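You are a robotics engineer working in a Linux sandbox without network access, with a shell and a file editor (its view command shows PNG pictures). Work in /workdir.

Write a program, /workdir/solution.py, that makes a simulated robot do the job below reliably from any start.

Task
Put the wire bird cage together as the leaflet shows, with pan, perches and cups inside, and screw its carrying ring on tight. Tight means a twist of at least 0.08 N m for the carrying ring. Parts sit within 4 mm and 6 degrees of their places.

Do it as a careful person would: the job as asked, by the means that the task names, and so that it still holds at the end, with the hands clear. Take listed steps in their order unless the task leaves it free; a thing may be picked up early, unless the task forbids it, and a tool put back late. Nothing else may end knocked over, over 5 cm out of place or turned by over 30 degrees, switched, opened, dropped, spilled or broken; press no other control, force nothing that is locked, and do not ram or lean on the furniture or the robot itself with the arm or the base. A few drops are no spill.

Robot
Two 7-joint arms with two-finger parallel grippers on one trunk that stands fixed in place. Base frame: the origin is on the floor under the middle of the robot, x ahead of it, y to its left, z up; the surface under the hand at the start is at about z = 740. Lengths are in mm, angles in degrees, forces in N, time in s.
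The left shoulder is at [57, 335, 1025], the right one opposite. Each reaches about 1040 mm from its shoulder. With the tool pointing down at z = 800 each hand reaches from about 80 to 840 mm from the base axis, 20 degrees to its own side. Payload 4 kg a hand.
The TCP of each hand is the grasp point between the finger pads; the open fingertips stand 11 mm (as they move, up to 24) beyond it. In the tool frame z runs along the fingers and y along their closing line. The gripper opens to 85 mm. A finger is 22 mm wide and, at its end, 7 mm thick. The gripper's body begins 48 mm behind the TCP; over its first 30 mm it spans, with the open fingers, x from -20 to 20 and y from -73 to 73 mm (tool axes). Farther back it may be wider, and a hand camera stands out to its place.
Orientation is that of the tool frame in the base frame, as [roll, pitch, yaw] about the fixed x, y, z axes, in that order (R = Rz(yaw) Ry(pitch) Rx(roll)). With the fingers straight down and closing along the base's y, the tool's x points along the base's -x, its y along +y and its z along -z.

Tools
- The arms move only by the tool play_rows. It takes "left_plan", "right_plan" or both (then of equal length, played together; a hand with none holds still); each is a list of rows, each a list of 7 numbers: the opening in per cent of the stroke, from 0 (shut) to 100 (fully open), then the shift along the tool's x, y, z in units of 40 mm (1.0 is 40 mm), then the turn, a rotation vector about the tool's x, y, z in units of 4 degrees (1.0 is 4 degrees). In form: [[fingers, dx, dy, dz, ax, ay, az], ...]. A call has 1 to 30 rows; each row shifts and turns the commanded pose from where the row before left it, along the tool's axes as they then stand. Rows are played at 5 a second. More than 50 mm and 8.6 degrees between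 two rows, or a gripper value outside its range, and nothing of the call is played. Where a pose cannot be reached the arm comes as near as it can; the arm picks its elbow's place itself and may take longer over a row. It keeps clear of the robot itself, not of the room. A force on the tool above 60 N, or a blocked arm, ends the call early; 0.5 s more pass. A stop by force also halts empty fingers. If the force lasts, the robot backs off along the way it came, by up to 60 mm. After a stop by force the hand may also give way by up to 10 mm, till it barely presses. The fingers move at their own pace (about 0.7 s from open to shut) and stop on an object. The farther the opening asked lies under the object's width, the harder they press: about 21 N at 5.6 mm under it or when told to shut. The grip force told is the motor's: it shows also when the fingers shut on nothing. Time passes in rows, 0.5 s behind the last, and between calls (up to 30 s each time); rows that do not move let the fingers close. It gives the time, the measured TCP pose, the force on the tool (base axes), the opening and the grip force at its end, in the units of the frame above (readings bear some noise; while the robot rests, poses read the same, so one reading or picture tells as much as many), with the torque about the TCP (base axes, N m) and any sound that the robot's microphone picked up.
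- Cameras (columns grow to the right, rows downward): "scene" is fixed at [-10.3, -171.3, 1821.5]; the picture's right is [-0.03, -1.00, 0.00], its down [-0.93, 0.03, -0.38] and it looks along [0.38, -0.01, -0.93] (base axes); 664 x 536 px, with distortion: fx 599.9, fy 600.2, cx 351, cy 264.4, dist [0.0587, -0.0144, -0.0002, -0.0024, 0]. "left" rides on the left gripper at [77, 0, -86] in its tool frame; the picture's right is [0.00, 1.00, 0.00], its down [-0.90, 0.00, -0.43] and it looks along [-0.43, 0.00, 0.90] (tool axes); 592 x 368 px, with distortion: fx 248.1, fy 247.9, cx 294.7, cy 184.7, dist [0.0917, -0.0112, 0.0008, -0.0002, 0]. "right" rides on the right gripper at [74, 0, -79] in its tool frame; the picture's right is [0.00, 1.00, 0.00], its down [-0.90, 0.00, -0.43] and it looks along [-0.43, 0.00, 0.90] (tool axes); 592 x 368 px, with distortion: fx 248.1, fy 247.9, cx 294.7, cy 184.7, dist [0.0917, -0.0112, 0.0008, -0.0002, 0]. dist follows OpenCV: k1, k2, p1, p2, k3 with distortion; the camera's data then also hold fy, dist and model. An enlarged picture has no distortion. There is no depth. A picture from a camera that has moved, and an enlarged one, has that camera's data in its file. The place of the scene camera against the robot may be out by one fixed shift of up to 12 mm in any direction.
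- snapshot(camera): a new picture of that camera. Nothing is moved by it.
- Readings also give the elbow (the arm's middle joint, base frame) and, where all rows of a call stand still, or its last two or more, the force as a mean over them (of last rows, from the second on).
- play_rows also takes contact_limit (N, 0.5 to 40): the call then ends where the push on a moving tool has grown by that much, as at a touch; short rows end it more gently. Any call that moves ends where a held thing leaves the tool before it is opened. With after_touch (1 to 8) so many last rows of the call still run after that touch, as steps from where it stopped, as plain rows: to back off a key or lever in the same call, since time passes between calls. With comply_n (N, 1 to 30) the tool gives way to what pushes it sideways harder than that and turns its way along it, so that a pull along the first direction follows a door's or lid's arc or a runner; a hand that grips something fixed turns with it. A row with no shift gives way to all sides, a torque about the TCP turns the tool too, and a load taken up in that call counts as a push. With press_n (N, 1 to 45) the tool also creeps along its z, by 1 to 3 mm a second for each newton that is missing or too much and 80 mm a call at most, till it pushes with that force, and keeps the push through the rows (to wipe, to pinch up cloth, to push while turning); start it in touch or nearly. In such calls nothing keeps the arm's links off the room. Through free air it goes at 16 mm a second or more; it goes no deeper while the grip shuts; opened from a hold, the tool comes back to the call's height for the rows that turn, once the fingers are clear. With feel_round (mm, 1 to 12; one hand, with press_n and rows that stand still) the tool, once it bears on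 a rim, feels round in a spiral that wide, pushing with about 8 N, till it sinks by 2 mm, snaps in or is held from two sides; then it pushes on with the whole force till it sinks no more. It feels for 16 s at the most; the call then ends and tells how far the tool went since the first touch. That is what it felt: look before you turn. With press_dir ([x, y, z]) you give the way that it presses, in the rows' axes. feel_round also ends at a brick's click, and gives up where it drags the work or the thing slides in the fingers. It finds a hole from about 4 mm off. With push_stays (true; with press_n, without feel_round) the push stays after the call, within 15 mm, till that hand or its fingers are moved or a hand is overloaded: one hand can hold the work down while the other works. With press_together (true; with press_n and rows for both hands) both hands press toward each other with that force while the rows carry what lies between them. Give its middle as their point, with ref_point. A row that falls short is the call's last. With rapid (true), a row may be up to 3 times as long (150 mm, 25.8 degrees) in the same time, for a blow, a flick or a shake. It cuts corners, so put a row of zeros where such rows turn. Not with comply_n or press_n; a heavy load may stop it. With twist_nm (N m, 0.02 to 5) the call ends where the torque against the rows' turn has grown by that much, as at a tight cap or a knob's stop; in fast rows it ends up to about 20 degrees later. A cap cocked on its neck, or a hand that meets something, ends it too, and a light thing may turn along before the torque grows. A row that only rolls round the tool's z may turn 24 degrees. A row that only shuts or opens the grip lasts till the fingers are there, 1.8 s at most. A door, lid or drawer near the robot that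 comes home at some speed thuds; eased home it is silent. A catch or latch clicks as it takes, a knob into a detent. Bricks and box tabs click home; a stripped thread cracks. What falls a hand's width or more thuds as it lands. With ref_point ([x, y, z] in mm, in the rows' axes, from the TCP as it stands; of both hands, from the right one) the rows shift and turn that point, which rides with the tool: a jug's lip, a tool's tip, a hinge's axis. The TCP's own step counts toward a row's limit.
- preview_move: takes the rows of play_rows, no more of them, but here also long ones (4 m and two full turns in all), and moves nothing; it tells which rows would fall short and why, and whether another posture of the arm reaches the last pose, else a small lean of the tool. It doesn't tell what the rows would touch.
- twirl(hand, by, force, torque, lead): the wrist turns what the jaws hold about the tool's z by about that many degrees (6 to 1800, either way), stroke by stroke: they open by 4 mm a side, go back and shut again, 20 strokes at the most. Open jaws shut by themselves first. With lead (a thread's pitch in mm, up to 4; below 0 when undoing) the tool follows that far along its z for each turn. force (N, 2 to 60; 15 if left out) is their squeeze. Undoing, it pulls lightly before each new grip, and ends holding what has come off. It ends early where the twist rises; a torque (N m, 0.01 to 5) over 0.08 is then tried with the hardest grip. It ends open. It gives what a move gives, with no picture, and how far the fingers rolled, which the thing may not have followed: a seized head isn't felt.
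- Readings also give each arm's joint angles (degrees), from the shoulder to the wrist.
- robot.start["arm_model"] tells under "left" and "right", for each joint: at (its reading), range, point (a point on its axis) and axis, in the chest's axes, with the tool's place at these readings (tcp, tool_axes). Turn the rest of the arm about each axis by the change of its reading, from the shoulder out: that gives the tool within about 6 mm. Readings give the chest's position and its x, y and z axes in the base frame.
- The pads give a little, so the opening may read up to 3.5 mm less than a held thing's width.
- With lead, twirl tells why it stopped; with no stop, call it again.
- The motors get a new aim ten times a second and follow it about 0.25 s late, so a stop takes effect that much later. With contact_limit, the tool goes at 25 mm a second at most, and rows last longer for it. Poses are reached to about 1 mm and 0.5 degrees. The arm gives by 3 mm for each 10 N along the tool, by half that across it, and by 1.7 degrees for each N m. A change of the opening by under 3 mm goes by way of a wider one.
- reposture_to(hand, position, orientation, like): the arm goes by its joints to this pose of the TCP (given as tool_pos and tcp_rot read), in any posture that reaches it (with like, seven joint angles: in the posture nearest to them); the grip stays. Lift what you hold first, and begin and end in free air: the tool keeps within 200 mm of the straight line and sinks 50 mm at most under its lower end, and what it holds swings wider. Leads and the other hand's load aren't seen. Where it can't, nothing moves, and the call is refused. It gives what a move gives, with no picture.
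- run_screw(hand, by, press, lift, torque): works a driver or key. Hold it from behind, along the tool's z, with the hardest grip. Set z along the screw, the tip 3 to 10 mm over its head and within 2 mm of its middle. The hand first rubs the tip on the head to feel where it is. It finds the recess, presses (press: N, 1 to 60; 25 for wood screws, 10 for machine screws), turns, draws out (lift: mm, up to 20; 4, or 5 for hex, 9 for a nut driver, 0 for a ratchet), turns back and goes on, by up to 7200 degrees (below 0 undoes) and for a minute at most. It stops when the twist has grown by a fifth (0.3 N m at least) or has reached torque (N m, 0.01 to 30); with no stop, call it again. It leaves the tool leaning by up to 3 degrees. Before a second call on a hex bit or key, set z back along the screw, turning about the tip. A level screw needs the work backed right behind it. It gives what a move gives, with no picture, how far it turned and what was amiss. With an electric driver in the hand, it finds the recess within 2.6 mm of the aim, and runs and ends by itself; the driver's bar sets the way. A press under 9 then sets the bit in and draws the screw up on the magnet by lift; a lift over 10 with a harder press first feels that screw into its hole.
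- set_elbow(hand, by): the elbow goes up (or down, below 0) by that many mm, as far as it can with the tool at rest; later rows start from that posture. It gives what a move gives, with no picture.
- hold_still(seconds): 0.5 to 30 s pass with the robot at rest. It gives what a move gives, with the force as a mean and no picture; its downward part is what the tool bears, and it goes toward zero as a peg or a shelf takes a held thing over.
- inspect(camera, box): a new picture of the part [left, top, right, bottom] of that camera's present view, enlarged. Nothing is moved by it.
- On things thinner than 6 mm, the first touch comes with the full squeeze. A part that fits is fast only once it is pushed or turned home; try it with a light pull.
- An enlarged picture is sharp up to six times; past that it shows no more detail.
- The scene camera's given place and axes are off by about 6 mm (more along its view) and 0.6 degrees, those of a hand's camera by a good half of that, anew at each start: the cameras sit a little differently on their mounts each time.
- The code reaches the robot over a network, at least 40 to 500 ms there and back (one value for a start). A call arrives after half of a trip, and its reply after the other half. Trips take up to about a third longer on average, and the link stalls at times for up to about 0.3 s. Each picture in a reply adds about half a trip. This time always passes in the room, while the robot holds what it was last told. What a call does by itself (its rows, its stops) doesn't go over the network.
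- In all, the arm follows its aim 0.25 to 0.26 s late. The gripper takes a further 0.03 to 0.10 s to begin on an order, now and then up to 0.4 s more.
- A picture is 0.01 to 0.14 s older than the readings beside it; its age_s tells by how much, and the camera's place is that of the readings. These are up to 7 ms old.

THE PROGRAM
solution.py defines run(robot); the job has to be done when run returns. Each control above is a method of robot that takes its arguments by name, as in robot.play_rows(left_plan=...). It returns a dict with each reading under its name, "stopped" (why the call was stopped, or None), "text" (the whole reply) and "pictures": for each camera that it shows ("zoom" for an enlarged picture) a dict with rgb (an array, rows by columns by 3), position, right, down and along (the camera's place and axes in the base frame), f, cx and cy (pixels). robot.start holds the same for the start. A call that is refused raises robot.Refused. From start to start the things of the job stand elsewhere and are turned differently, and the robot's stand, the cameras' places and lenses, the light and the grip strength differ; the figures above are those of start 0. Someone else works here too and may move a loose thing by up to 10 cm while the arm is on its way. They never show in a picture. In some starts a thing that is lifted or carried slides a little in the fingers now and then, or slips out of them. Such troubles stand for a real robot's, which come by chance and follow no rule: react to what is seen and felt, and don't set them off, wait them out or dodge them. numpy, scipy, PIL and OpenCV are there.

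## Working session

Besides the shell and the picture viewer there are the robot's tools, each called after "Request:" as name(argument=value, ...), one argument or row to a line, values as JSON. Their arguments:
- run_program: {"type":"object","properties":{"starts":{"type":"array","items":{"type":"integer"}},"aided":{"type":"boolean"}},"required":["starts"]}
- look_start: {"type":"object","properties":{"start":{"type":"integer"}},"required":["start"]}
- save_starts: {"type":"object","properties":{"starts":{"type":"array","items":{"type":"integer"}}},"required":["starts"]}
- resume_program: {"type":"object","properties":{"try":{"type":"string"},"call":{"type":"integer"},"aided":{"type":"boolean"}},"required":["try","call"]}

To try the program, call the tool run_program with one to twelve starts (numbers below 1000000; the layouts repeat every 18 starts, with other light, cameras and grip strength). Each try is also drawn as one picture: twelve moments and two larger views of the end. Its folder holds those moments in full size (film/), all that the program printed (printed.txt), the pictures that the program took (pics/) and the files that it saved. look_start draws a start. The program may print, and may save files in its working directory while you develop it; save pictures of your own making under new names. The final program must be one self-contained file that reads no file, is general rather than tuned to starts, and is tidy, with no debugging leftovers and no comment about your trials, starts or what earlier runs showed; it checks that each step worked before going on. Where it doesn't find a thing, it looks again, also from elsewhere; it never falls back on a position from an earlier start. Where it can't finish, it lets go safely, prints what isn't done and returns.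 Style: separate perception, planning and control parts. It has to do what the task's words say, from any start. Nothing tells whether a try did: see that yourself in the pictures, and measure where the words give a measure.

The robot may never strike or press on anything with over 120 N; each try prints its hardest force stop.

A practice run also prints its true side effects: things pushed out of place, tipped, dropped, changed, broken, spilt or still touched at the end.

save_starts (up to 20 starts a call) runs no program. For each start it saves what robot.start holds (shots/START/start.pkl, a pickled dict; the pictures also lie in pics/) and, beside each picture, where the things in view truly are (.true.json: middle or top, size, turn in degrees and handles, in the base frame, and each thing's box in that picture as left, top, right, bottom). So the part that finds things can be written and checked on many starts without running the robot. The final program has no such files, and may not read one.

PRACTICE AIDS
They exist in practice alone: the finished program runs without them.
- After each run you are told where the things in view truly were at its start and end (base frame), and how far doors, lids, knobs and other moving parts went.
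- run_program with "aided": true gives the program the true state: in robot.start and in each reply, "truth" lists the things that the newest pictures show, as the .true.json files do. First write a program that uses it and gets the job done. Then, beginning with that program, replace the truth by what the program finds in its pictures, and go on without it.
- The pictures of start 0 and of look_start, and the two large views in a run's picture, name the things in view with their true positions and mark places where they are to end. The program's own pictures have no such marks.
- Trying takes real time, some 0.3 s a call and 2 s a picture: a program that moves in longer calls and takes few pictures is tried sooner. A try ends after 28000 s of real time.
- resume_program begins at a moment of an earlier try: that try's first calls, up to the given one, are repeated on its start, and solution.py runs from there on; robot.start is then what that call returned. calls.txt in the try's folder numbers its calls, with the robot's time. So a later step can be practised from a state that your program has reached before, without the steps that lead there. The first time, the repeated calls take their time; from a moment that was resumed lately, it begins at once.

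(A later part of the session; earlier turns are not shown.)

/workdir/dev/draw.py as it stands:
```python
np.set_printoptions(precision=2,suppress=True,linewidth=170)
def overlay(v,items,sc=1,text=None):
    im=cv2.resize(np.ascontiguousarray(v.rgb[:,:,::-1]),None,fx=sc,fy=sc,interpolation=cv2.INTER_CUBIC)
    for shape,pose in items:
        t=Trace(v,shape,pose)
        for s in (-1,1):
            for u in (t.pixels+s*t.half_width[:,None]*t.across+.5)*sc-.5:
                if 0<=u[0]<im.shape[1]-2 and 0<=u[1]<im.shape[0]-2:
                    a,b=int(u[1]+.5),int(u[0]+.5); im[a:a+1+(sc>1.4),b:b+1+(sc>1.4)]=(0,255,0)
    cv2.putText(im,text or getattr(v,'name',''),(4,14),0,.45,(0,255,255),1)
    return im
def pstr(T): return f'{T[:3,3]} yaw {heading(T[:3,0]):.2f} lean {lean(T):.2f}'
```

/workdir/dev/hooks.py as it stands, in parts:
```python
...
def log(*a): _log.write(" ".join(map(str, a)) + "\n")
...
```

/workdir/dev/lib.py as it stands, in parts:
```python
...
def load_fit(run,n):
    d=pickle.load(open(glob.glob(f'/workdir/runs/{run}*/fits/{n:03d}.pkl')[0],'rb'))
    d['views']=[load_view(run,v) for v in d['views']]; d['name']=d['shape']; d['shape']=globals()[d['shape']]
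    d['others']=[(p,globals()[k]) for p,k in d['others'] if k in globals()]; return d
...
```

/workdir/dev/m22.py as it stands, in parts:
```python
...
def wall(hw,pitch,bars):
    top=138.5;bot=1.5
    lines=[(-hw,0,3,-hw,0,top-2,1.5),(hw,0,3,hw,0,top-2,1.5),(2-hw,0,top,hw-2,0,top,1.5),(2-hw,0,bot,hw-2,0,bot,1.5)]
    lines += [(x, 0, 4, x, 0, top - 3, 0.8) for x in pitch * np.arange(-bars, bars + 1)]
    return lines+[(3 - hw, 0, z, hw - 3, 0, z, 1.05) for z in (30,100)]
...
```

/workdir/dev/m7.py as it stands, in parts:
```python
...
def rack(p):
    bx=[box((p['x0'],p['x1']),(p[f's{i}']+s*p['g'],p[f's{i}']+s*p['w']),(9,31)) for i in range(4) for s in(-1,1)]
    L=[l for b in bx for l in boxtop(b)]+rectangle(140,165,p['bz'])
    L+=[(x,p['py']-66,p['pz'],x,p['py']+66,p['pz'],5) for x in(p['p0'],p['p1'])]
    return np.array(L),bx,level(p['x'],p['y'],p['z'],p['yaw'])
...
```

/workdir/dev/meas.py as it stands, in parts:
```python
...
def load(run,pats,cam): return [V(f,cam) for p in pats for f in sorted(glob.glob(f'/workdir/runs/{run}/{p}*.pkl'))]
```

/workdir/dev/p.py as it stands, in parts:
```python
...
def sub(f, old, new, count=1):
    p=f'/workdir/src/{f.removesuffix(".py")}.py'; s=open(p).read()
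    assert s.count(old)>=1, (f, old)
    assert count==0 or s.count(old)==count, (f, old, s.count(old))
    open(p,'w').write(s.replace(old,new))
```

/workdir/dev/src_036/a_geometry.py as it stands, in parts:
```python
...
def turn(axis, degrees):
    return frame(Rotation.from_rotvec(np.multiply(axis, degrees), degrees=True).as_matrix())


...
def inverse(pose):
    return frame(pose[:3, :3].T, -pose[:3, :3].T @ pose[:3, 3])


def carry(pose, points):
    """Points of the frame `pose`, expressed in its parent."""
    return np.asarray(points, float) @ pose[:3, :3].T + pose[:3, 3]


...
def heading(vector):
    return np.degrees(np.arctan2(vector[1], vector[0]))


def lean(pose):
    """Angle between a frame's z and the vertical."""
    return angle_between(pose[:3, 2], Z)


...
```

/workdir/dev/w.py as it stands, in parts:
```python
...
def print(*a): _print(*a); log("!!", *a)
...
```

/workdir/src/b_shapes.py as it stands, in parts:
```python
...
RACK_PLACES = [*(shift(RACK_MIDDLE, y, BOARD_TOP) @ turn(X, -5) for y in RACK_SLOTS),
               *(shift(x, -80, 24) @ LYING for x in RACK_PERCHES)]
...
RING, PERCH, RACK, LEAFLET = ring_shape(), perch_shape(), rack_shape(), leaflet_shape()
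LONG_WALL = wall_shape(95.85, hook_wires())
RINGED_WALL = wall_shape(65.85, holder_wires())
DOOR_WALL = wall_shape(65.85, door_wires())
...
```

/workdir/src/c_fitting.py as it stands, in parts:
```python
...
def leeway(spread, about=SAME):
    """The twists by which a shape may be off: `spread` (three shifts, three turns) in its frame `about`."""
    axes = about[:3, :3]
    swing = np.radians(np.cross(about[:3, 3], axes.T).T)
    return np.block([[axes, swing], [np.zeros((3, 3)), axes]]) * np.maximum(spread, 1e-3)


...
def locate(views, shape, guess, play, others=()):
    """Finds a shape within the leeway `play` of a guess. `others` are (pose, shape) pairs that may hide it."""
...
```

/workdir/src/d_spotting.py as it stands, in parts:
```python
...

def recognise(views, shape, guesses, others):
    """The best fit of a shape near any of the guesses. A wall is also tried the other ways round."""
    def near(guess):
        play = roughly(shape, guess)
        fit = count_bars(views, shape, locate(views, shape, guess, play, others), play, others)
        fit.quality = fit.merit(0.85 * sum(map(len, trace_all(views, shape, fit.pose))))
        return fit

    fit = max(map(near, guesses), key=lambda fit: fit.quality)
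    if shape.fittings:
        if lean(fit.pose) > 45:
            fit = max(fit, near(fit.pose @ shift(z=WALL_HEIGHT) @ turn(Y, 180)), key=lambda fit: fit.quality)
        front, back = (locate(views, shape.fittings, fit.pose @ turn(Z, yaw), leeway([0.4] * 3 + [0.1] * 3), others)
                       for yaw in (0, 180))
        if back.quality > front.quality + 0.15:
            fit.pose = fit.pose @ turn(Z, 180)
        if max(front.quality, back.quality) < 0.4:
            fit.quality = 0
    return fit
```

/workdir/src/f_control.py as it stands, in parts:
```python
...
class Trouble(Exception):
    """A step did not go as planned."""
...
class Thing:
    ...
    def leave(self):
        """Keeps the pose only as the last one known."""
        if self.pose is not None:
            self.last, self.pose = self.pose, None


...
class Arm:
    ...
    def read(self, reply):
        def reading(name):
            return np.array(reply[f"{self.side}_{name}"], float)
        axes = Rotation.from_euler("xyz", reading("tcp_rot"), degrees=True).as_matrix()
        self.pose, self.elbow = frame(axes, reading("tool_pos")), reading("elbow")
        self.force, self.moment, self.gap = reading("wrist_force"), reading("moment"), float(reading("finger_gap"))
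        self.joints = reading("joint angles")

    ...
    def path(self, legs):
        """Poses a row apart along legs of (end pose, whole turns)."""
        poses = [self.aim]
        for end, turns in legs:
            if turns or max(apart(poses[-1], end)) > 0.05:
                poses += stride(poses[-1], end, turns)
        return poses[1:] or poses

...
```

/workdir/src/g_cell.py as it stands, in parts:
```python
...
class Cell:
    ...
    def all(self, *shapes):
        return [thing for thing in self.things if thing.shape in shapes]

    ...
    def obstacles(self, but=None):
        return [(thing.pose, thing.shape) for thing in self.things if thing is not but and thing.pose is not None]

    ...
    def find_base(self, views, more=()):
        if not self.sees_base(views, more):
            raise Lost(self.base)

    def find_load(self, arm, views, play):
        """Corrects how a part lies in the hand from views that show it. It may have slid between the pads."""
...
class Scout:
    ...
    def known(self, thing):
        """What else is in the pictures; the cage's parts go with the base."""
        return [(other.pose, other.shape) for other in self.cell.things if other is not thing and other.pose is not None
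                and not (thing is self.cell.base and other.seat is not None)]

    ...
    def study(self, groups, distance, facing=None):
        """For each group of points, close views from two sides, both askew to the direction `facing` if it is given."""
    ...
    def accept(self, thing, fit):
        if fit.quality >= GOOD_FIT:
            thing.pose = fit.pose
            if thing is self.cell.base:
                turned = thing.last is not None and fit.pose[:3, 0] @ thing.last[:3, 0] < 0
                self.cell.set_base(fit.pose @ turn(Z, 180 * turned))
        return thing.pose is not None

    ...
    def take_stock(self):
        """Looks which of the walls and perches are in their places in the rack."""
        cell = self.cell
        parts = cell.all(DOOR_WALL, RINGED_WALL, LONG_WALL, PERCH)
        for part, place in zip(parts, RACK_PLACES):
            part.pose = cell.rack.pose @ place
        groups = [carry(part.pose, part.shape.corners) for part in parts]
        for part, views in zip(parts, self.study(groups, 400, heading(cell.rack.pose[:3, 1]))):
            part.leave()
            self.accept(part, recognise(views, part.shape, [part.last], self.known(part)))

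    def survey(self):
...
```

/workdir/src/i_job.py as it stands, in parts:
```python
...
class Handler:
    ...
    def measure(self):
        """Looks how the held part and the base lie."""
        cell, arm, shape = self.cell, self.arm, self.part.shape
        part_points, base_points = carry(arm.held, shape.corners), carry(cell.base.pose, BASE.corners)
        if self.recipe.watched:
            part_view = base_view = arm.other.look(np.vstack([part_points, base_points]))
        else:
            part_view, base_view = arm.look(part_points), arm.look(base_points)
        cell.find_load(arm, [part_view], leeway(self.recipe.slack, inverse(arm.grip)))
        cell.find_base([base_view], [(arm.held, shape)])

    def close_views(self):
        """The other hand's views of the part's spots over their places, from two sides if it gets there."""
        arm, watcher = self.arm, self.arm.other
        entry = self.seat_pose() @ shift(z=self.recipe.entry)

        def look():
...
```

View /workdir/view/a.png

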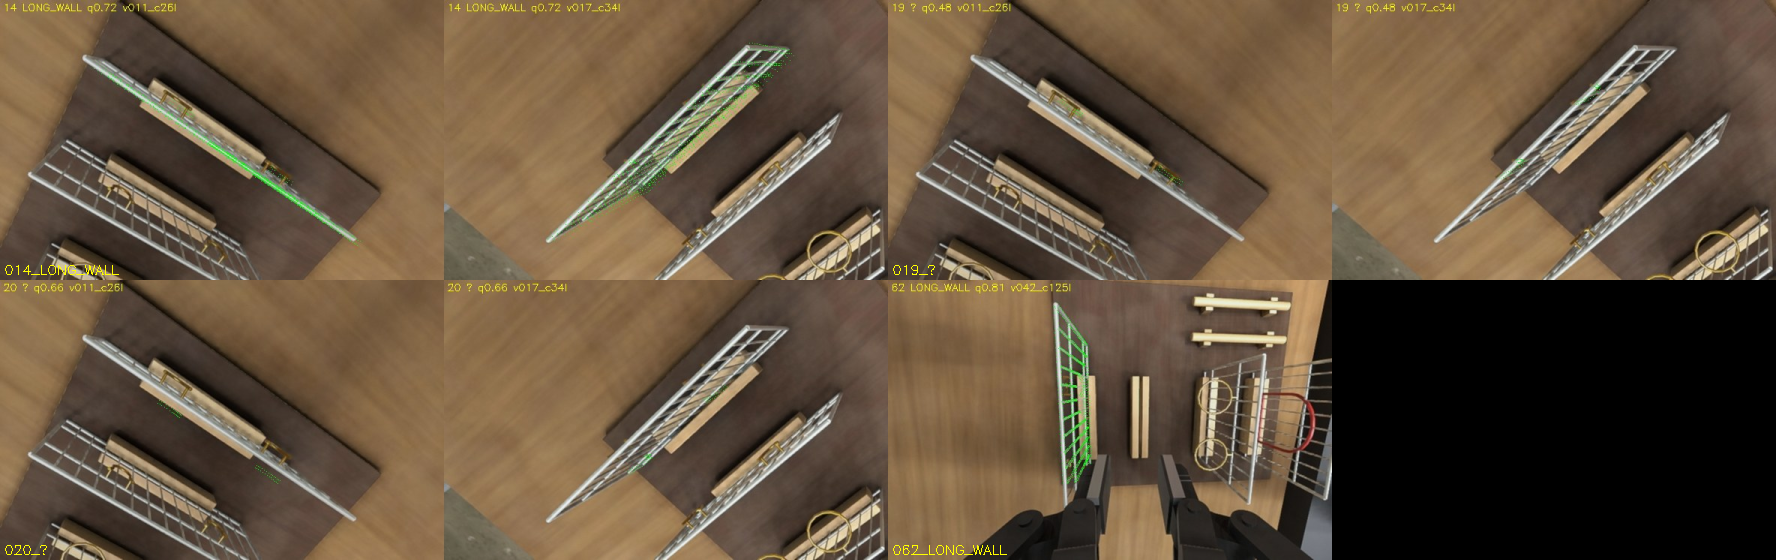

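```bash
cd /workdir; cat > dev/flipstat.py << 'PYEOF'
exec(open('/workdir/dev/lib.py').read())
import re
rows=[]
for d in sorted(glob.glob('/workdir/runs/03[3-9]_*')+glob.glob('/workdir/runs/04*_*')):
    if not os.path.exists(d+'/log.txt'): continue
    L=[l for l in open(d+'/log.txt') if l.startswith('  fit')]
    i=0
    while i<len(L)-2:
        a,b=L[i+1].split(),L[i+2].split()
        if a[2]=='?' and b[2]=='?' and L[i].split()[2]!='?':
            name=L[i].split()[2]; n=int(a[1])
            f=pickle.load(open(f'{d}/fits/{n:03d}.pkl','rb'))
            ang=[]
            for v in f['views']:
                pose=pickle.load(open(f'{d}/views/{v}.pkl','rb'))['pose']
                e=carry(inverse(f['guess']),pose[:3,3])-[0,0,90]
                ang.append(round(float(np.degrees(np.arcsin(e[1]/np.linalg.norm(e))))))
            rows.append((name,max(map(abs,ang)),ang,float(a[3][2:]),float(b[3][2:]),round(lean(f['guess'])),d[-12:],n))
            i+=3
        else: i+=1
for name in ('LONG_WALL','RINGED_WALL','DOOR_WALL'):
    R=sorted(r for r in rows if r[0]==name)
    print(name,len(R))
    for lo,hi in ((0,5),(5,10),(10,15),(15,20),(20,30),(30,91)):
        S=[r for r in R if lo<=r[1]<hi and r[5]<20]
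        if S: print(' ',lo,hi,len(S),'front min/med',min(r[3] for r in S),np.median([r[3] for r in S]),'back max/med',max(r[4] for r in S),np.median([r[4] for r in S]),'margin min',round(min(r[3]-r[4] for r in S),2))
    for r in R:
        if r[3]-r[4]<0.2 and name!='DOOR_WALL': print('   ',r)
PYEOF
python3 dev/flipstat.py; sed -n 175,186p src/b_shapes.py; grep -n "RACK_PLACES" -A4 src/b_shapes.py | head -20
```

```text
LONG_WALL 183
  0 5 10 front min/med 0.64 0.865 back max/med 0.55 0.415 margin min 0.09
  5 10 41 front min/med 0.48 0.75 back max/med 0.72 0.61 margin min -0.18
  10 15 39 front min/med 0.67 0.81 back max/med 0.59 0.43 margin min 0.2
  20 30 1 front min/med 0.2 0.2 back max/med 0.33 0.33 margin min -0.13
  30 91 48 front min/med 0.0 0.69 back max/med 0.63 0.4 margin min 0.0
    ('LONG_WALL', 1, [1, 0], 0.64, 0.55, 8, '036_start129', 24)
    ('LONG_WALL', 5, [-2, -5], 0.72, 0.55, 4, '/034_start98', 23)
    ('LONG_WALL', 5, [-2, -5], 0.73, 0.63, 4, '/033_start98', 23)
    ('LONG_WALL', 6, [0, -6], 0.8, 0.66, 4, '035_start121', 23)
    ('LONG_WALL', 7, [-3, -7], 0.75, 0.6, 4, '035_start113', 23)
    ('LONG_WALL', 7, [-3, -7], 0.75, 0.72, 4, '036_start131', 23)
    ('LONG_WALL', 7, [-3, -7], 0.76, 0.72, 4, '037_start149', 20)
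    ('LONG_WALL', 7, [-3, -7], 0.83, 0.67, 4, '036_start126', 23)
    ('LONG_WALL', 8, [-3, -8], 0.68, 0.61, 4, '034_start108', 23)
    ('LONG_WALL', 8, [-3, -8], 0.69, 0.61, 5, '034_start100', 23)
    ('LONG_WALL', 8, [-3, -8], 0.69, 0.62, 4, '/033_start82', 23)
    ('LONG_WALL', 8, [-2, -8], 0.61, 0.65, 4, '/033_start97', 23)
    ('LONG_WALL', 8, [-2, -8], 0.67, 0.63, 4, '/033_start88', 23)
    ('LONG_WALL', 8, [-2, -8], 0.69, 0.65, 4, '036_start127', 23)
    ('LONG_WALL', 8, [-2, -8], 0.69, 0.65, 4, '036_start133', 23)
    ('LONG_WALL', 8, [-2, -8], 0.7, 0.64, 4, '036_start124', 23)
    ('LONG_WALL', 8, [-2, -8], 0.7, 0.64, 4, '037_start145', 23)
    ('LONG_WALL', 8, [-2, -8], 0.75, 0.62, 4, '034_start109', 23)
    ('LONG_WALL', 8, [-2, -8], 0.77, 0.62, 4, '/033_start91', 23)
    ('LONG_WALL', 8, [-1, -8], 0.71, 0.53, 4, '037_start153', 19)
    ('LONG_WALL', 8, [-1, -8], 0.75, 0.61, 4, '034_start106', 23)
    ('LONG_WALL', 8, [0, -8], 0.73, 0.61, 6, '035_start111', 23)
    ('LONG_WALL', 8, [0, -8], 0.78, 0.67, 6, '037_start147', 23)
    ('LONG_WALL', 9, [0, -9], 0.48, 0.66, 7, '037_start154', 19)
    ('LONG_WALL', 9, [9, 4], 0.66, 0.58, 4, '037_start148', 16)
    ('LONG_WALL', 9, [9, 4], 0.74, 0.67, 4, '037_start149', 13)
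    ('LONG_WALL', 12, [12, 6], 0.72, 0.52, 4, '037_start138', 16)
    ('LONG_WALL', 26, [-4, 26], 0.2, 0.33, 7, '036_start129', 138)
    ('LONG_WALL', 32, [8, -32], 0.66, 0.53, 4, '035_start107', 19)
    ('LONG_WALL', 32, [8, -32], 0.67, 0.52, 4, '034_start107', 19)
    ('LONG_WALL', 32, [8, -32], 0.72, 0.57, 4, '036_start137', 18)
    ('LONG_WALL', 32, [9, -32], 0.67, 0.49, 4, '/035_start89', 18)
    ('LONG_WALL', 32, [9, -32], 0.67, 0.52, 4, '/034_start89', 18)
    ('LONG_WALL', 33, [8, -33], 0.72, 0.54, 4, '035_start101', 18)
    ('LONG_WALL', 36, [8, -36], 0.71, 0.62, 4, '036_start125', 18)
    ('LONG_WALL', 36, [8, -36], 0.77, 0.61, 4, '037_start143', 12)
    ('LONG_WALL', 36, [9, -36], 0.74, 0.63, 4, '/033_start89', 18)
    ('LONG_WALL', 37, [37, -33], 0.0, 0.0, 16, '034_start105', 448)
    ('LONG_WALL', 37, [37, 19], 0.32, 0.13, 3, '034_start105', 102)
    ('LONG_WALL', 40, [-4, -40], 0.7, 0.54, 4, '/034_start89', 23)
    ('LONG_WALL', 40, [-4, -40], 0.73, 0.61, 4, '/035_start89', 23)
    ('LONG_WALL', 41, [-41, 28], 0.0, 0.0, 15, '034_start105', 199)
    ('LONG_WALL', 41, [-5, -41], 0.62, 0.48, 4, '036_start137', 23)
    ('LONG_WALL', 41, [-5, -41], 0.72, 0.52, 5, '/033_start83', 24)
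    ('LONG_WALL', 43, [-4, -43], 0.67, 0.57, 5, '037_start143', 15)
    ('LONG_WALL', 43, [-4, -43], 0.68, 0.54, 5, '/033_start89', 23)
    ('LONG_WALL', 47, [-47, -37], 0.53, 0.38, 81, '034_start105', 415)
    ('LONG_WALL', 51, [-49, -51], 0.23, 0.08, 88, '034_start105', 338)
    ('LONG_WALL', 52, [-52, -52], 0.03, 0.13, 85, '034_start105', 277)
    ('LONG_WALL', 52, [48, 52], 0.54, 0.39, 90, '034_start105', 304)
    ('LONG_WALL', 53, [-53, -52], 0.23, 0.26, 86, '034_start105', 329)
    ('LONG_WALL', 53, [-53, -47], 0.23, 0.18, 88, '034_start105', 466)
    ('LONG_WALL', 54, [-54, -53], 0.0, 0.0, 15, '034_start105', 509)
    ('LONG_WALL', 54, [-54, -51], 0.24, 0.1, 85, '034_start105', 313)
    ('LONG_WALL', 54, [50, 54], 0.19, 0.14, 91, '034_start105', 457)
    ('LONG_WALL', 55, [-55, -55], 0.3, 0.33, 85, '034_start105', 236)
    ('LONG_WALL', 55, [-52, -55], 0.39, 0.28, 85, '034_start105', 557)
    ('LONG_WALL', 55, [55, 46], 0.17, 0.04, 89, '034_start105', 268)
    ('LONG_WALL', 56, [-56, -51], 0.31, 0.39, 88, '034_start105', 519)
    ('LONG_WALL', 56, [-56, -51], 0.62, 0.52, 89, '034_start105', 475)
    ('LONG_WALL', 56, [56, 56], 0.48, 0.43, 90, '034_start105', 194)
    ('LONG_WALL', 57, [54, 57], 0.36, 0.28, 90, '034_start105', 424)
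    ('LONG_WALL', 57, [57, 56], 0.54, 0.38, 91, '034_start105', 494)
    ('LONG_WALL', 58, [-58, -58], 0.37, 0.48, 87, '034_start105', 443)
    ('LONG_WALL', 58, [-58, -41], 0.55, 0.49, 77, '036_start129', 147)
    ('LONG_WALL', 58, [-55, -58], 0.0, 0.08, 87, '034_start105', 185)
    ('LONG_WALL', 58, [58, 58], 0.34, 0.45, 91, '034_start105', 286)
    ('LONG_WALL', 59, [59, 52], 0.38, 0.54, 92, '034_start105', 357)
    ('LONG_WALL', 59, [59, 57], 0.36, 0.3, 92, '034_start105', 295)
    ('LONG_WALL', 59, [59, 58], 0.35, 0.38, 92, '034_start105', 538)
    ('LONG_WALL', 60, [58, 60], 0.34, 0.33, 90, '034_start105', 227)
    ('LONG_WALL', 60, [58, 60], 0.38, 0.28, 89, '034_start105', 245)
    ('LONG_WALL', 60, [60, 58], 0.37, 0.44, 89, '034_start105', 394)
    ('LONG_WALL', 60, [60, 60], 0.14, 0.27, 92, '034_start105', 484)
    ('LONG_WALL', 61, [-57, -61], 0.39, 0.41, 88, '034_start105', 176)
    ('LONG_WALL', 61, [-52, -61], 0.4, 0.47, 92, '034_start105', 504)
    ('LONG_WALL', 61, [61, 58], 0.19, 0.3, 89, '034_start105', 254)
    ('LONG_WALL', 61, [61, 60], 0.31, 0.31, 89, '034_start105', 208)
    ('LONG_WALL', 62, [-62, -60], 0.43, 0.33, 90, '034_start105', 115)
    ('LONG_WALL', 62, [-62, -57], 0.45, 0.58, 83, '034_start105', 149)
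    ('LONG_WALL', 62, [-62, -49], 0.53, 0.48, 91, '034_start105', 434)
    ('LONG_WALL', 62, [8, -62], 0.0, 0.0, 15, '034_start105', 140)
    ('LONG_WALL', 63, [56, 63], 0.34, 0.34, 89, '034_start105', 367)
    ('LONG_WALL', 63, [63, 62], 0.12, 0.12, 92, '034_start105', 377)
    ('LONG_WALL', 64, [-61, -64], 0.49, 0.45, 82, '034_start105', 217)
    ('LONG_WALL', 64, [59, 64], 0.25, 0.26, 89, '034_start105', 405)
    ('LONG_WALL', 65, [-56, -65], 0.36, 0.42, 92, '034_start105', 529)
    ('LONG_WALL', 65, [-54, -65], 0.29, 0.23, 82, '034_start105', 158)
    ('LONG_WALL', 66, [66, 57], 0.18, 0.0, 95, '034_start105', 566)
    ('LONG_WALL', 68, [-58, -68], 0.38, 0.5, 91, '034_start105', 167)
    ('LONG_WALL', 68, [-58, -68], 0.53, 0.4, 87, '034_start105', 548)
    ('LONG_WALL', 76, [-30, -76], 0.0, 0.0, 15, '034_start105', 318)
    ('LONG_WALL', 78, [-31, -78], 0.0, 0.0, 14, '034_start105', 385)
    ('LONG_WALL', 79, [-11, -79], 0.0, 0.0, 17, '034_start105', 259)
RINGED_WALL 78
  20 30 53 front min/med 0.11 0.73 back max/med 0.36 0.29 margin min -0.14
  30 91 3 front min/med 0.1 0.11 back max/med 0.25 0.24 margin min -0.14
    ('RINGED_WALL', 29, [29, 25], 0.11, 0.25, 3, '037_start146', 13)
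    ('RINGED_WALL', 30, [30, 25], 0.1, 0.24, 2, '036_start128', 13)
    ('RINGED_WALL', 30, [30, 26], 0.11, 0.25, 2, '/033_start92', 15)
    ('RINGED_WALL', 30, [30, 26], 0.13, 0.23, 3, '035_start110', 13)
    ('RINGED_WALL', 60, [58, 60], 0.69, 0.56, 90, '036_start128', 162)
    ('RINGED_WALL', 62, [60, 62], 0.85, 0.74, 90, '036_start128', 126)
    ('RINGED_WALL', 62, [62, 60], 0.63, 0.49, 90, '036_start128', 111)
    ('RINGED_WALL', 62, [62, 60], 0.64, 0.47, 90, '036_start128', 201)
    ('RINGED_WALL', 63, [60, 63], 0.8, 0.76, 90, '036_start128', 96)
    ('RINGED_WALL', 63, [62, 63], 0.73, 0.64, 90, '/033_start92', 38)
DOOR_WALL 56
  30 91 56 front min/med 0.77 0.96 back max/med 1.0 0.96 margin min -0.06


def door_wires():
    return loop([(33.4, 0, 30), *arc(33.4, 0, 180, 12, shift(z=79.8) @ turn(X, 90)), (-33.4, 0, 30)], 1.9)


def roof_shape():
    """A frame with a dome of wires that meet under the hub."""
    rim = 9.7
    outer, inner = centred(110.9, 80.9, (0, rim)), centred(96.8, 66.8, (0, rim))
    lines = lid(outer) + lid(inner) + lid(centred(110.9, 80.9, (0, 0))) + lid(centred(73.8, 51.7, (0, 42.1)), 0.9)
    lines += circle(HUB_RADIUS, shift(z=HUB_TOP)) + circle(17, shift(z=57.8))
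228:RACK_PLACES = [*(shift(RACK_MIDDLE, y, BOARD_TOP) @ turn(X, -5) for y in RACK_SLOTS),
229-               *(shift(x, -80, 24) @ LYING for x in RACK_PERCHES)]
230-
231-
232-def rack_shape():
```

```bash
cd /workdir; cat > dev/flip2.py << 'PYEOF'
exec(open('/workdir/dev/lib.py').read())
for d in sorted(glob.glob('/workdir/runs/03[67]_*')):
    L=open(d+'/log.txt').read().split('\n'); run=os.path.basename(d)
    out=[]
    for i,l in enumerate(L):
        if l.startswith('>> set_in'):
            F=[]
            for m in L[i+1:]:
                if m.startswith('>>'): break
                if m.startswith('  fit') and m.split()[2] in('LONG_WALL','RINGED_WALL'): F.append(m)
            if not F: continue
            res=[]
            for m in (F[0],F[-1]):
                f=load_fit(run,int(m.split()[1]))
                q=[locate(f['views'],f['shape'].fittings,f['pose']@turn(Z,y),leeway([0.4]*3+[0.1]*3),f['others']) for y in (0,180)]
                res.append(f"{q[0].quality:.2f}/{q[1].quality:.2f}({sum(map(len,q[0].traces))})")
            out.append(f['name'][0]+' '+' '.join(res))
    print(run,' | '.join(out),flush=True)
PYEOF
timeout 560 python3 dev/flip2.py
```

```text
036_start122 L 0.77/0.67(22) 0.00/0.00(0) | L 0.86/0.57(22) 0.00/0.00(0) | R 0.77/0.44(56) 0.00/0.00(0)
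036_start123 L 0.95/0.48(22) 0.94/0.93(52) | L 0.91/0.62(22) 1.00/0.00(12) | R 0.92/0.45(64) 0.00/0.00(0)
036_start124 L 0.91/0.64(23) 0.00/0.00(0) | L 0.95/0.50(21) 0.00/0.00(0) | R 0.91/0.31(55) 0.00/0.00(0)
036_start125 L 0.77/0.36(26) 0.00/0.00(0)
036_start126 L 0.87/0.59(23) 0.95/0.37(19) | L 1.00/0.55(21) 0.00/0.00(0) | R 0.85/0.26(54) 0.00/0.00(0)
036_start127 L 0.91/0.38(22) 0.00/0.00(0) | L 0.92/0.41(26) 0.00/0.00(0) | R 0.82/0.54(55) 0.00/0.00(0)
036_start128 L 0.91/0.67(22) 1.00/0.54(11) | L 1.00/0.52(22) 0.87/0.72(47)
036_start129 L 0.61/0.59(23) 0.00/0.00(0) | L 0.70/0.68(23) 0.00/0.00(0) | L 0.57/0.55(23) 0.00/0.00(0) | L 0.83/0.50(23) 0.00/0.00(0) | L 0.50/0.62(22) 0.00/0.00(0) | L 0.57/0.64(23) 0.00/0.00(0) | L 0.55/0.52(22) 0.62/0.52(21)
036_start131 L 0.91/0.43(22) 0.00/0.00(0) | L 0.85/0.44(26) 0.00/0.00(0) | R 0.86/0.28(58) 0.00/0.00(0)
036_start133 L 0.87/0.59(23) 0.00/0.00(0) | L 0.86/0.62(21) 0.00/0.00(0) | R 0.89/0.38(61) 1.00/0.00(20)
036_start134 L 0.77/0.52(22) 0.00/0.00(0) | L 0.73/0.52(26) 0.00/0.00(0) | R 0.85/0.42(55) 0.00/0.00(0)
036_start137 L 0.77/0.57(22) 0.00/0.00(0) | L 0.91/0.57(22) 0.00/0.00(0) | R 0.85/0.30(61) 1.00/0.00(64)
037_start138 L 0.91/0.57(22) 0.00/0.00(0) | L 0.78/0.41(27) 0.00/0.00(0) | R 0.76/0.42(59) 0.00/0.00(0)
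037_start139 L 0.73/0.48(22) 0.00/0.00(0) | L 0.91/0.52(22) 0.00/0.00(0) | R 0.89/0.44(55) 0.14/0.00(14)
037_start141 L 0.87/0.41(23) 0.89/0.96(44) | L 0.82/0.52(22) 1.00/0.00(19) | R 0.91/0.36(64) 0.00/0.00(0)
037_start143 L 0.79/0.70(24) 0.00/0.61(0) | L 0.82/0.52(22) 0.92/0.00(37) | R 0.89/0.26(57) 0.00/0.00(0)
037_start145 L 0.78/0.50(23) 0.00/0.00(0) | L 0.69/0.64(26) 0.00/0.00(0) | R 0.88/0.32(58) 0.00/0.00(0)
037_start146 L 0.91/0.48(22) 1.00/0.43(12) | L 0.82/0.57(22) 0.93/0.10(42) | R 0.81/0.24(57) 0.00/0.00(0)
037_start147 L 0.78/0.45(23) 0.00/0.00(0) | L 0.86/0.57(22) 0.00/0.00(0) | R 0.92/0.26(62) 0.95/0.00(21)
037_start148 L 0.78/0.59(23) 0.00/0.00(0) | L 0.90/0.67(21) 0.00/0.00(0) | R 0.82/0.29(57) 0.00/0.00(0)
037_start149 L 0.95/0.43(22) 0.00/0.00(0) | L 0.74/0.36(27) 0.00/0.00(0) | R 0.89/0.18(55) 0.00/0.00(0)
037_start150 L 0.82/0.57(22) 0.00/0.00(0) | L 0.92/0.56(24) 0.95/0.38(43) | R 0.79/0.33(57) 0.00/0.00(0)
037_start153 L 0.87/0.64(23) 0.00/0.00(0) | L 0.95/0.60(21) 0.00/0.00(0) | R 0.84/0.34(57) 0.00/0.00(0)
037_start154 L 0.91/0.55(23) 0.00/0.00(0) | L 0.55/0.95(20) 0.00/1.00(0) | R 0.75/0.36(56) 0.00/0.00(0)
```

```bash
cd /workdir; cp -r src dev/src_037; python3 - << 'PYEOF'
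import sys
sys.path.insert(0,'/workdir/dev')
from p import sub
sub('d_spotting.py','''def recognise(views, shape, guesses, others):''','''def both_ways(views, wall, pose, others):
    """How well a wall's fittings show at that pose, and how well with the wall the other way round."""
    play = leeway((0.4, 0.4, 0.4, 0.1, 0.1, 0.1))
    return [locate(views, wall.fittings, pose @ turn(Z, yaw), play, others).quality for yaw in (0, 180)]


def recognise(views, shape, guesses, others):''')
sub('d_spotting.py','''        front, back = (locate(views, shape.fittings, fit.pose @ turn(Z, yaw), leeway([0.4] * 3 + [0.1] * 3), others)
                       for yaw in (0, 180))
        if back.quality > front.quality + 0.15:
            fit.pose = fit.pose @ turn(Z, 180)
        if max(front.quality, back.quality) < 0.4:
''','''        front, back = both_ways(views, shape, fit.pose, others)
        if back > front + 0.15:
            fit.pose = fit.pose @ turn(Z, 180)
        if max(front, back) < 0.4:
''')
sub('g_cell.py','''        parts = cell.all(DOOR_WALL, RINGED_WALL, LONG_WALL, PERCH)
        for part, place in zip(parts, RACK_PLACES):
            part.pose = cell.rack.pose @ place
        groups = [carry(part.pose, part.shape.corners) for part in parts]
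        for part, views in zip(parts, self.study(groups, 400, heading(cell.rack.pose[:3, 1]))):
            part.leave()
            self.accept(part, recognise(views, part.shape, [part.last], self.known(part)))
''','''        for part, place in zip(cell.all(DOOR_WALL, RINGED_WALL, LONG_WALL, PERCH), RACK_PLACES):
            part.pose = cell.rack.pose @ place
        for neighbours in (cell.all(DOOR_WALL, RINGED_WALL, PERCH), cell.all(LONG_WALL)):
            groups = [carry(part.pose, part.shape.corners) for part in neighbours]
            for part, views in zip(neighbours, self.study(groups, 400, heading(cell.rack.pose[:3, 1]))):
                part.leave()
                self.accept(part, recognise(views, part.shape, [part.last], self.known(part)))
''')
sub('i_job.py','''        cell.find_load(arm, [part_view], leeway(self.recipe.slack, inverse(arm.grip)))
        cell.find_base([base_view], [(arm.held, shape)])
''','''        cell.find_load(arm, [part_view], leeway(self.recipe.slack, inverse(arm.grip)))
        if shape.fittings:
            front, back = both_ways([part_view], shape, arm.held, cell.obstacles())
            if back > max(front + 0.25, 0.7):
                arm.grip, self.origin = arm.grip @ turn(Z, 180), self.origin @ turn(Z, 180)
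                raise Trouble(f"the {self.part.name} faces the wrong way")
        cell.find_base([base_view], [(arm.held, shape)])
''')
PYEOF
cat dev/build.sh dev/x_haul.py dev/w.py; cat src/h_choosing.py
```

```text
#!/bin/bash
# no args: the final program; with args: + dev hooks + given files
cd /workdir
if [ $# -eq 0 ]; then cat src/[a-z]_*.py > solution.py
else cat src/[a-z]_*.py dev/draw.py dev/hooks.py "$@" > solution.py; fi
python3 -c "
import ast;ast.parse(open('solution.py').read())" && python3 -m pyflakes solution.py 2>/dev/null; wc -l solution.py
_check = Job.check
def _check_then_haul(self):
    pan = self.handler.part.shape is PAN
    _check(self)
    base = self.cell.base
    if pan and base.pose[0, 3] > 525 and apart(base.first, base.pose)[0] < 25:
        base.first = shift(-58, 8) @ base.pose
Job.check = _check_then_haul
import traceback
_print, _run = print, run
def print(*a): _print(*a); log("!!", *a)
def say(*a): log("##", *a)
def _wrap(cls, name, after=None):
    inner = getattr(cls, name)
    def outer(self, *a, **k):
        log(f">> {name}", *[x.name if isinstance(x, Thing) else "" for x in a], f"cpu {time.process_time():.0f}")
        r = inner(self, *a, **k)
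        if after: after(self, r, *a)
        return r
    setattr(cls, name, outer)
def _plan(self, p, *a):
    g = p.recipe.grips.index(p.grip) if p.grip in p.recipe.grips else "H%d" % p.recipe.holds.index(p.grip)
    log(f"## plan {p.part.name} {p.arm.side} grip {g} cost {p.cost:.2f} from {pstr(p.part.pose)} to {pstr(p.seat if p.seat is not None else p.stage)}")
def _stock(self, r, *a):
    for t in self.cell.things: log("## thing", t.name, None if t.pose is None else pstr(t.pose))
def _checked(self, r, *a):
    log("## DONE call", _count["call"], "t", self.cell.arms[0].robot.last["time_s"], f"real {time.time() - _t0:.0f}")
_wrap(Planner, "choose", _plan); _wrap(Scout, "survey", _stock); _wrap(Job, "check", _checked)
_wrap(Arm, "calibrate", lambda self, r: log("## calibrated", r))
for c, n in ((Scout, "examine"), (Scout, "find"), (Scout, "search"), (Scout, "take_stock"), (Job, "recover"), (Job, "hand_over"), (Job, "stand_down"), (Handler, "pick"),
             (Handler, "set_in"), (Handler, "put_down"), (Handler, "lower"), (RingHandler, "set_in"), (BaseHandler, "lift")): _wrap(c, n)
_t0 = time.time()
def run(robot):
    try: _run(Spy(robot))
    except Exception:
        log("!!", traceback.format_exc()); _print("CRASH", traceback.format_exc()[-300:])

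# ----------------------------------------------------------------------------
# Planning: which hand takes which part, and where to
# ----------------------------------------------------------------------------

STANDOFF, POISE = 60.0, 28.0


@dataclass
class Plan:
    """An arm takes a part, in a stance and with a grip, to a seat in the cage or else to a stage on the way."""
    cost: float
    recipe: Recipe
    part: Thing
    arm: Arm = None
    stance: np.ndarray = None
    grip: Grip = None
    seat: np.ndarray = None
    stage: np.ndarray = None


def cost_of(plan):
    return plan.cost


def hover(recipe, seat):
    """The height over a seat at which a part is clear of the cage."""
    return max(POST_TOP - carry(seat, recipe.shape.corners)[:, 2].min(), recipe.entry) + 22


def standoff(arm, grip, pose):
    """Where a hand takes its last look at a part before it goes in to `pose`."""
    return min((pose @ shift(0, side * grip.aside, -STANDOFF) for side in (-1, 1)), key=arm.reach.strain)


class Planner:
    """Weighs the ways of taking parts by how easy they are on the arms and how much room they leave."""

    def __init__(self, cell):
        self.cell, self.shunned = cell, Counter()

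    def shun(self, plan, price):
        """Makes a way that has failed less attractive."""
        self.shunned[plan.part, plan.arm, plan.grip] += price

    def free_places(self, recipe):
        taken = [thing.seat for thing in self.cell.things if thing.seat is not None]
        return [place for place in recipe.places if all(apart(seat, place[0])[0] > 10 for seat in taken)]

    def grip_effort(self, arm, grip, part, pose, more=()):
        """The effort of getting the fingers round a part at `pose`. `more` are the obstacles of an arm that holds it."""
        cell, tool = self.cell, pose @ grip.pose
        outside, lifted = standoff(arm, grip, tool), shift(z=LIFT + part.shape.radius / 3) @ tool
        effort = max(arm.reach.effort(tool), arm.reach.strain(outside), arm.reach.strain(lifted))
        if not np.isfinite(effort):
            return np.inf
        floor = min(lowest(part.shape, pose), cell.table + BOARD_TOP)
        mover = Mover(arm.reach, hand_shape(round(grip.opening)).skin, [*cell.obstacles(part), *more], floor)
        room, beyond = min(mover.room(tool @ shift(z=-back)) for back in (0, POISE)), mover.room(outside)
        crowding = 3 * np.exp(-room / 4) + 2 * np.exp(-beyond / 12) if min(room, beyond) > -0.5 else np.inf
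        lopsided = 0 if more else 4 * abs(tool[2, 1])
        return grip.price + effort + crowding + lopsided + self.shunned[part, arm, grip]

    def seat_effort(self, arm, recipe, seat, grip):
        pose = self.cell.base.pose @ seat @ grip.pose
        return max(arm.reach.effort(shift(z=height) @ pose) for height in (0, hover(recipe, seat)))

    def ends(self):
        """The ends that the door wall and the ringed wall may take: either, unless the cups are hard to reach at one."""
        def effort(quarter):
            cups = cup_recipe(wall_seat(quarter))
            return max(min(self.seat_effort(arm, cups, seat, cups.grips[0]) for arm in self.cell.arms for seat in place)
                       for place in cups.places)

        near, far = sorted((1, 3), key=effort)
        return [(1, 3), (1, 3)] if effort(far) < 0.4 else [(far,), (near,)]

    def seatings(self, recipe, part, pose, arms, more=()):
        """For each free place, the easiest plan that sets in a part which is at `pose`."""
        places, base = self.free_places(recipe), self.cell.base.pose
        best = [Plan(np.inf, recipe, part) for _ in places]
        for arm, grip in itertools.product(arms, recipe.grips):
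            ends = [(self.seat_effort(arm, recipe, seat, grip), k, seat, arm.reach.roll(base @ seat @ grip.pose))
                    for k, place in enumerate(places) for seat in place]
            ends = [end for end in ends if np.isfinite(end[0])]
            for stance in recipe.stances if ends else ():
                tool = pose @ stance @ grip.pose
                start = self.grip_effort(arm, grip, part, pose @ stance, more) if lean(tool) > 125 else np.inf
                for effort, k, seat, last_roll in ends:
                    cost = start + effort + abs(arm.reach.roll(tool) - last_roll) / 500
                    if cost < best[k].cost:
                        best[k] = Plan(cost, recipe, part, arm, stance, grip, seat)
        return best

    def stages(self, aloft):
        """Poses from which a part can be taken anew: about upright in the air, or where there is a flat, free spot."""
        cell = self.cell
        if aloft:
            spots = [(x, y, cell.table + z) for x in (380, 480) for y in (-200, 0, 200) for z in (120, 240)]
        else:
            spots = [*carry(cell.one(PAN).first, [(-50, 0, 0), (0, 0, 0), (50, 0, 0)]),
                     *carry(cell.rack.pose, [(93, y, BOARD_TOP) for y in (-80, 20, 110)])]
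        return [level(*spot, yaw) @ turn(X, tipped) for spot in spots for yaw in range(0, 360, 30)
                for tipped in ((0, 30) if aloft else (0,))]

    def refuge(self, part, arm):
        """A free place at which an arm can put down a part that it was handed: for a wall, a slot of the rack."""
        cell = self.cell
        slots = [cell.rack.pose @ levelled(place) @ spin for place in RACK_PLACES[:4] for spin in spins(2)]
        others = [(pose, shape) for pose, shape in cell.obstacles(part) if shape is not RACK]
        return min(slots if part.shape.fittings else self.stages(aloft=False),
                   key=lambda pose: min(arm.reach.effort(pose @ inverse(arm.grip)), 5)
                   + 9 * (clearance(carry(pose, part.shape.skin), others, -np.inf) < 10))

    def stagings(self, recipe, part, pose, arms, holds, more=()):
        """Plans that bring a part from `pose` to a stage from which it can go on, the easier ones first."""
        cell, options = self.cell, []
        for arm, grip in itertools.product(arms, holds):
            efforts = [self.grip_effort(arm, grip, part, pose @ stance, more) for stance in recipe.stances]
            for stage in self.stages(grip.aloft) if np.isfinite(min(efforts)) else ():
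                effort = max(arm.reach.effort(stage @ grip.pose @ shift(z=-back)) for back in (0, STANDOFF))
                cost = min(efforts) + effort + apart(pose, stage)[0] / 2000 + lean(stage) / 150
                options.append(Plan(cost, recipe, part, arm, recipe.stances[np.argmin(efforts)], grip, stage=stage))
        for plan in sorted((plan for plan in options if np.isfinite(plan.cost)), key=cost_of):
            arm, stage, tool = plan.arm, plan.stage, plan.stage @ plan.grip.pose
            hand = Mover(arm.reach, hand_shape(round(plan.grip.opening)).skin, cell.obstacles(part), cell.table)
            load = clearance(carry(stage, part.shape.skin), cell.obstacles(part), -np.inf)
            room = min(hand.room(tool), hand.room(tool @ shift(z=-STANDOFF)))
            if plan.grip.aloft and min(room, load) > 30:
                later = self.takeover(recipe, part, stage, arm, tool)
            elif not plan.grip.aloft and room > 6 and load > -3:
                later = min(self.seatings(recipe, part, stage, cell.arms), key=cost_of)
            else:
                continue
            plan.cost += later.cost + 3 * np.exp(-room / 12)
            if np.isfinite(plan.cost):
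                yield plan

    def takeover(self, recipe, part, pose, giver, tool):
        """The easiest plan for the other hand to take a part that the giver holds at `pose` from the pose `tool`."""
        arms, more = [giver.other], giver.obstacles(tool)[:3]
        plan = min(self.seatings(recipe, part, pose, arms, more), key=cost_of)
        holds = [grip for grip in recipe.holds if not grip.aloft]
        return plan if np.isfinite(plan.cost) else next(self.stagings(recipe, part, pose, arms, holds, more), plan)

    def haul(self):
        """A plan that drags the base back if it has been moved to where a wall is hard to set in, or else None."""
        cell, base, walls, recipe = self.cell, self.cell.base, wall_recipe(LONG_WALL, range(4)), base_recipe()
        way = (base.first - base.pose)[:3, 3] * (1, 1, 0)
        if np.linalg.norm(way) < 25 or all(
                any(self.seat_effort(arm, walls, seat, grip) < 0.6 for arm in cell.arms for grip in walls.grips)
                for seat, in self.free_places(walls)):
            return None
        stage = shift(*way) @ base.pose

        def cost(arm, grip):
            trailing = angle_between((base.pose @ grip.pose - base.pose)[:3, 3] * (1, 1, 0), way) / 90
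            return self.grip_effort(arm, grip, base, base.pose) + arm.reach.effort(stage @ grip.pose) + trailing

        plan = min((Plan(cost(arm, grip), recipe, base, arm, SAME, grip, stage=stage)
                    for arm in cell.arms for grip in recipe.holds), key=cost_of)
        return plan if np.isfinite(plan.cost) else None

    def choose(self, tasks):
        """The easiest plan for one of a step's (recipe, part) pairs that leaves the other part an easy one."""
        plans = {(i, k): plan for i, (recipe, part) in enumerate(tasks)
                 for k, plan in enumerate(self.seatings(recipe, part, part.pose, self.cell.arms))}

        def total(key):
            rest = (min(plan.cost, 20) for (i, k), plan in plans.items() if i != key[0] and k != key[1])
            return 1.1 * plans[key].cost + min(rest, default=0)

        plan = plans[min(plans, key=total)]
        if not np.isfinite(plan.cost):
            recipe, part = tasks[0]
            stagings = self.stagings(recipe, part, part.pose, self.cell.arms, recipe.holds)
            plan = min(itertools.islice(stagings, 10), key=cost_of, default=plan)
        if not np.isfinite(plan.cost):
            raise Lost(plan.part, "lies where no hand can take it to its place")
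        return plan
```

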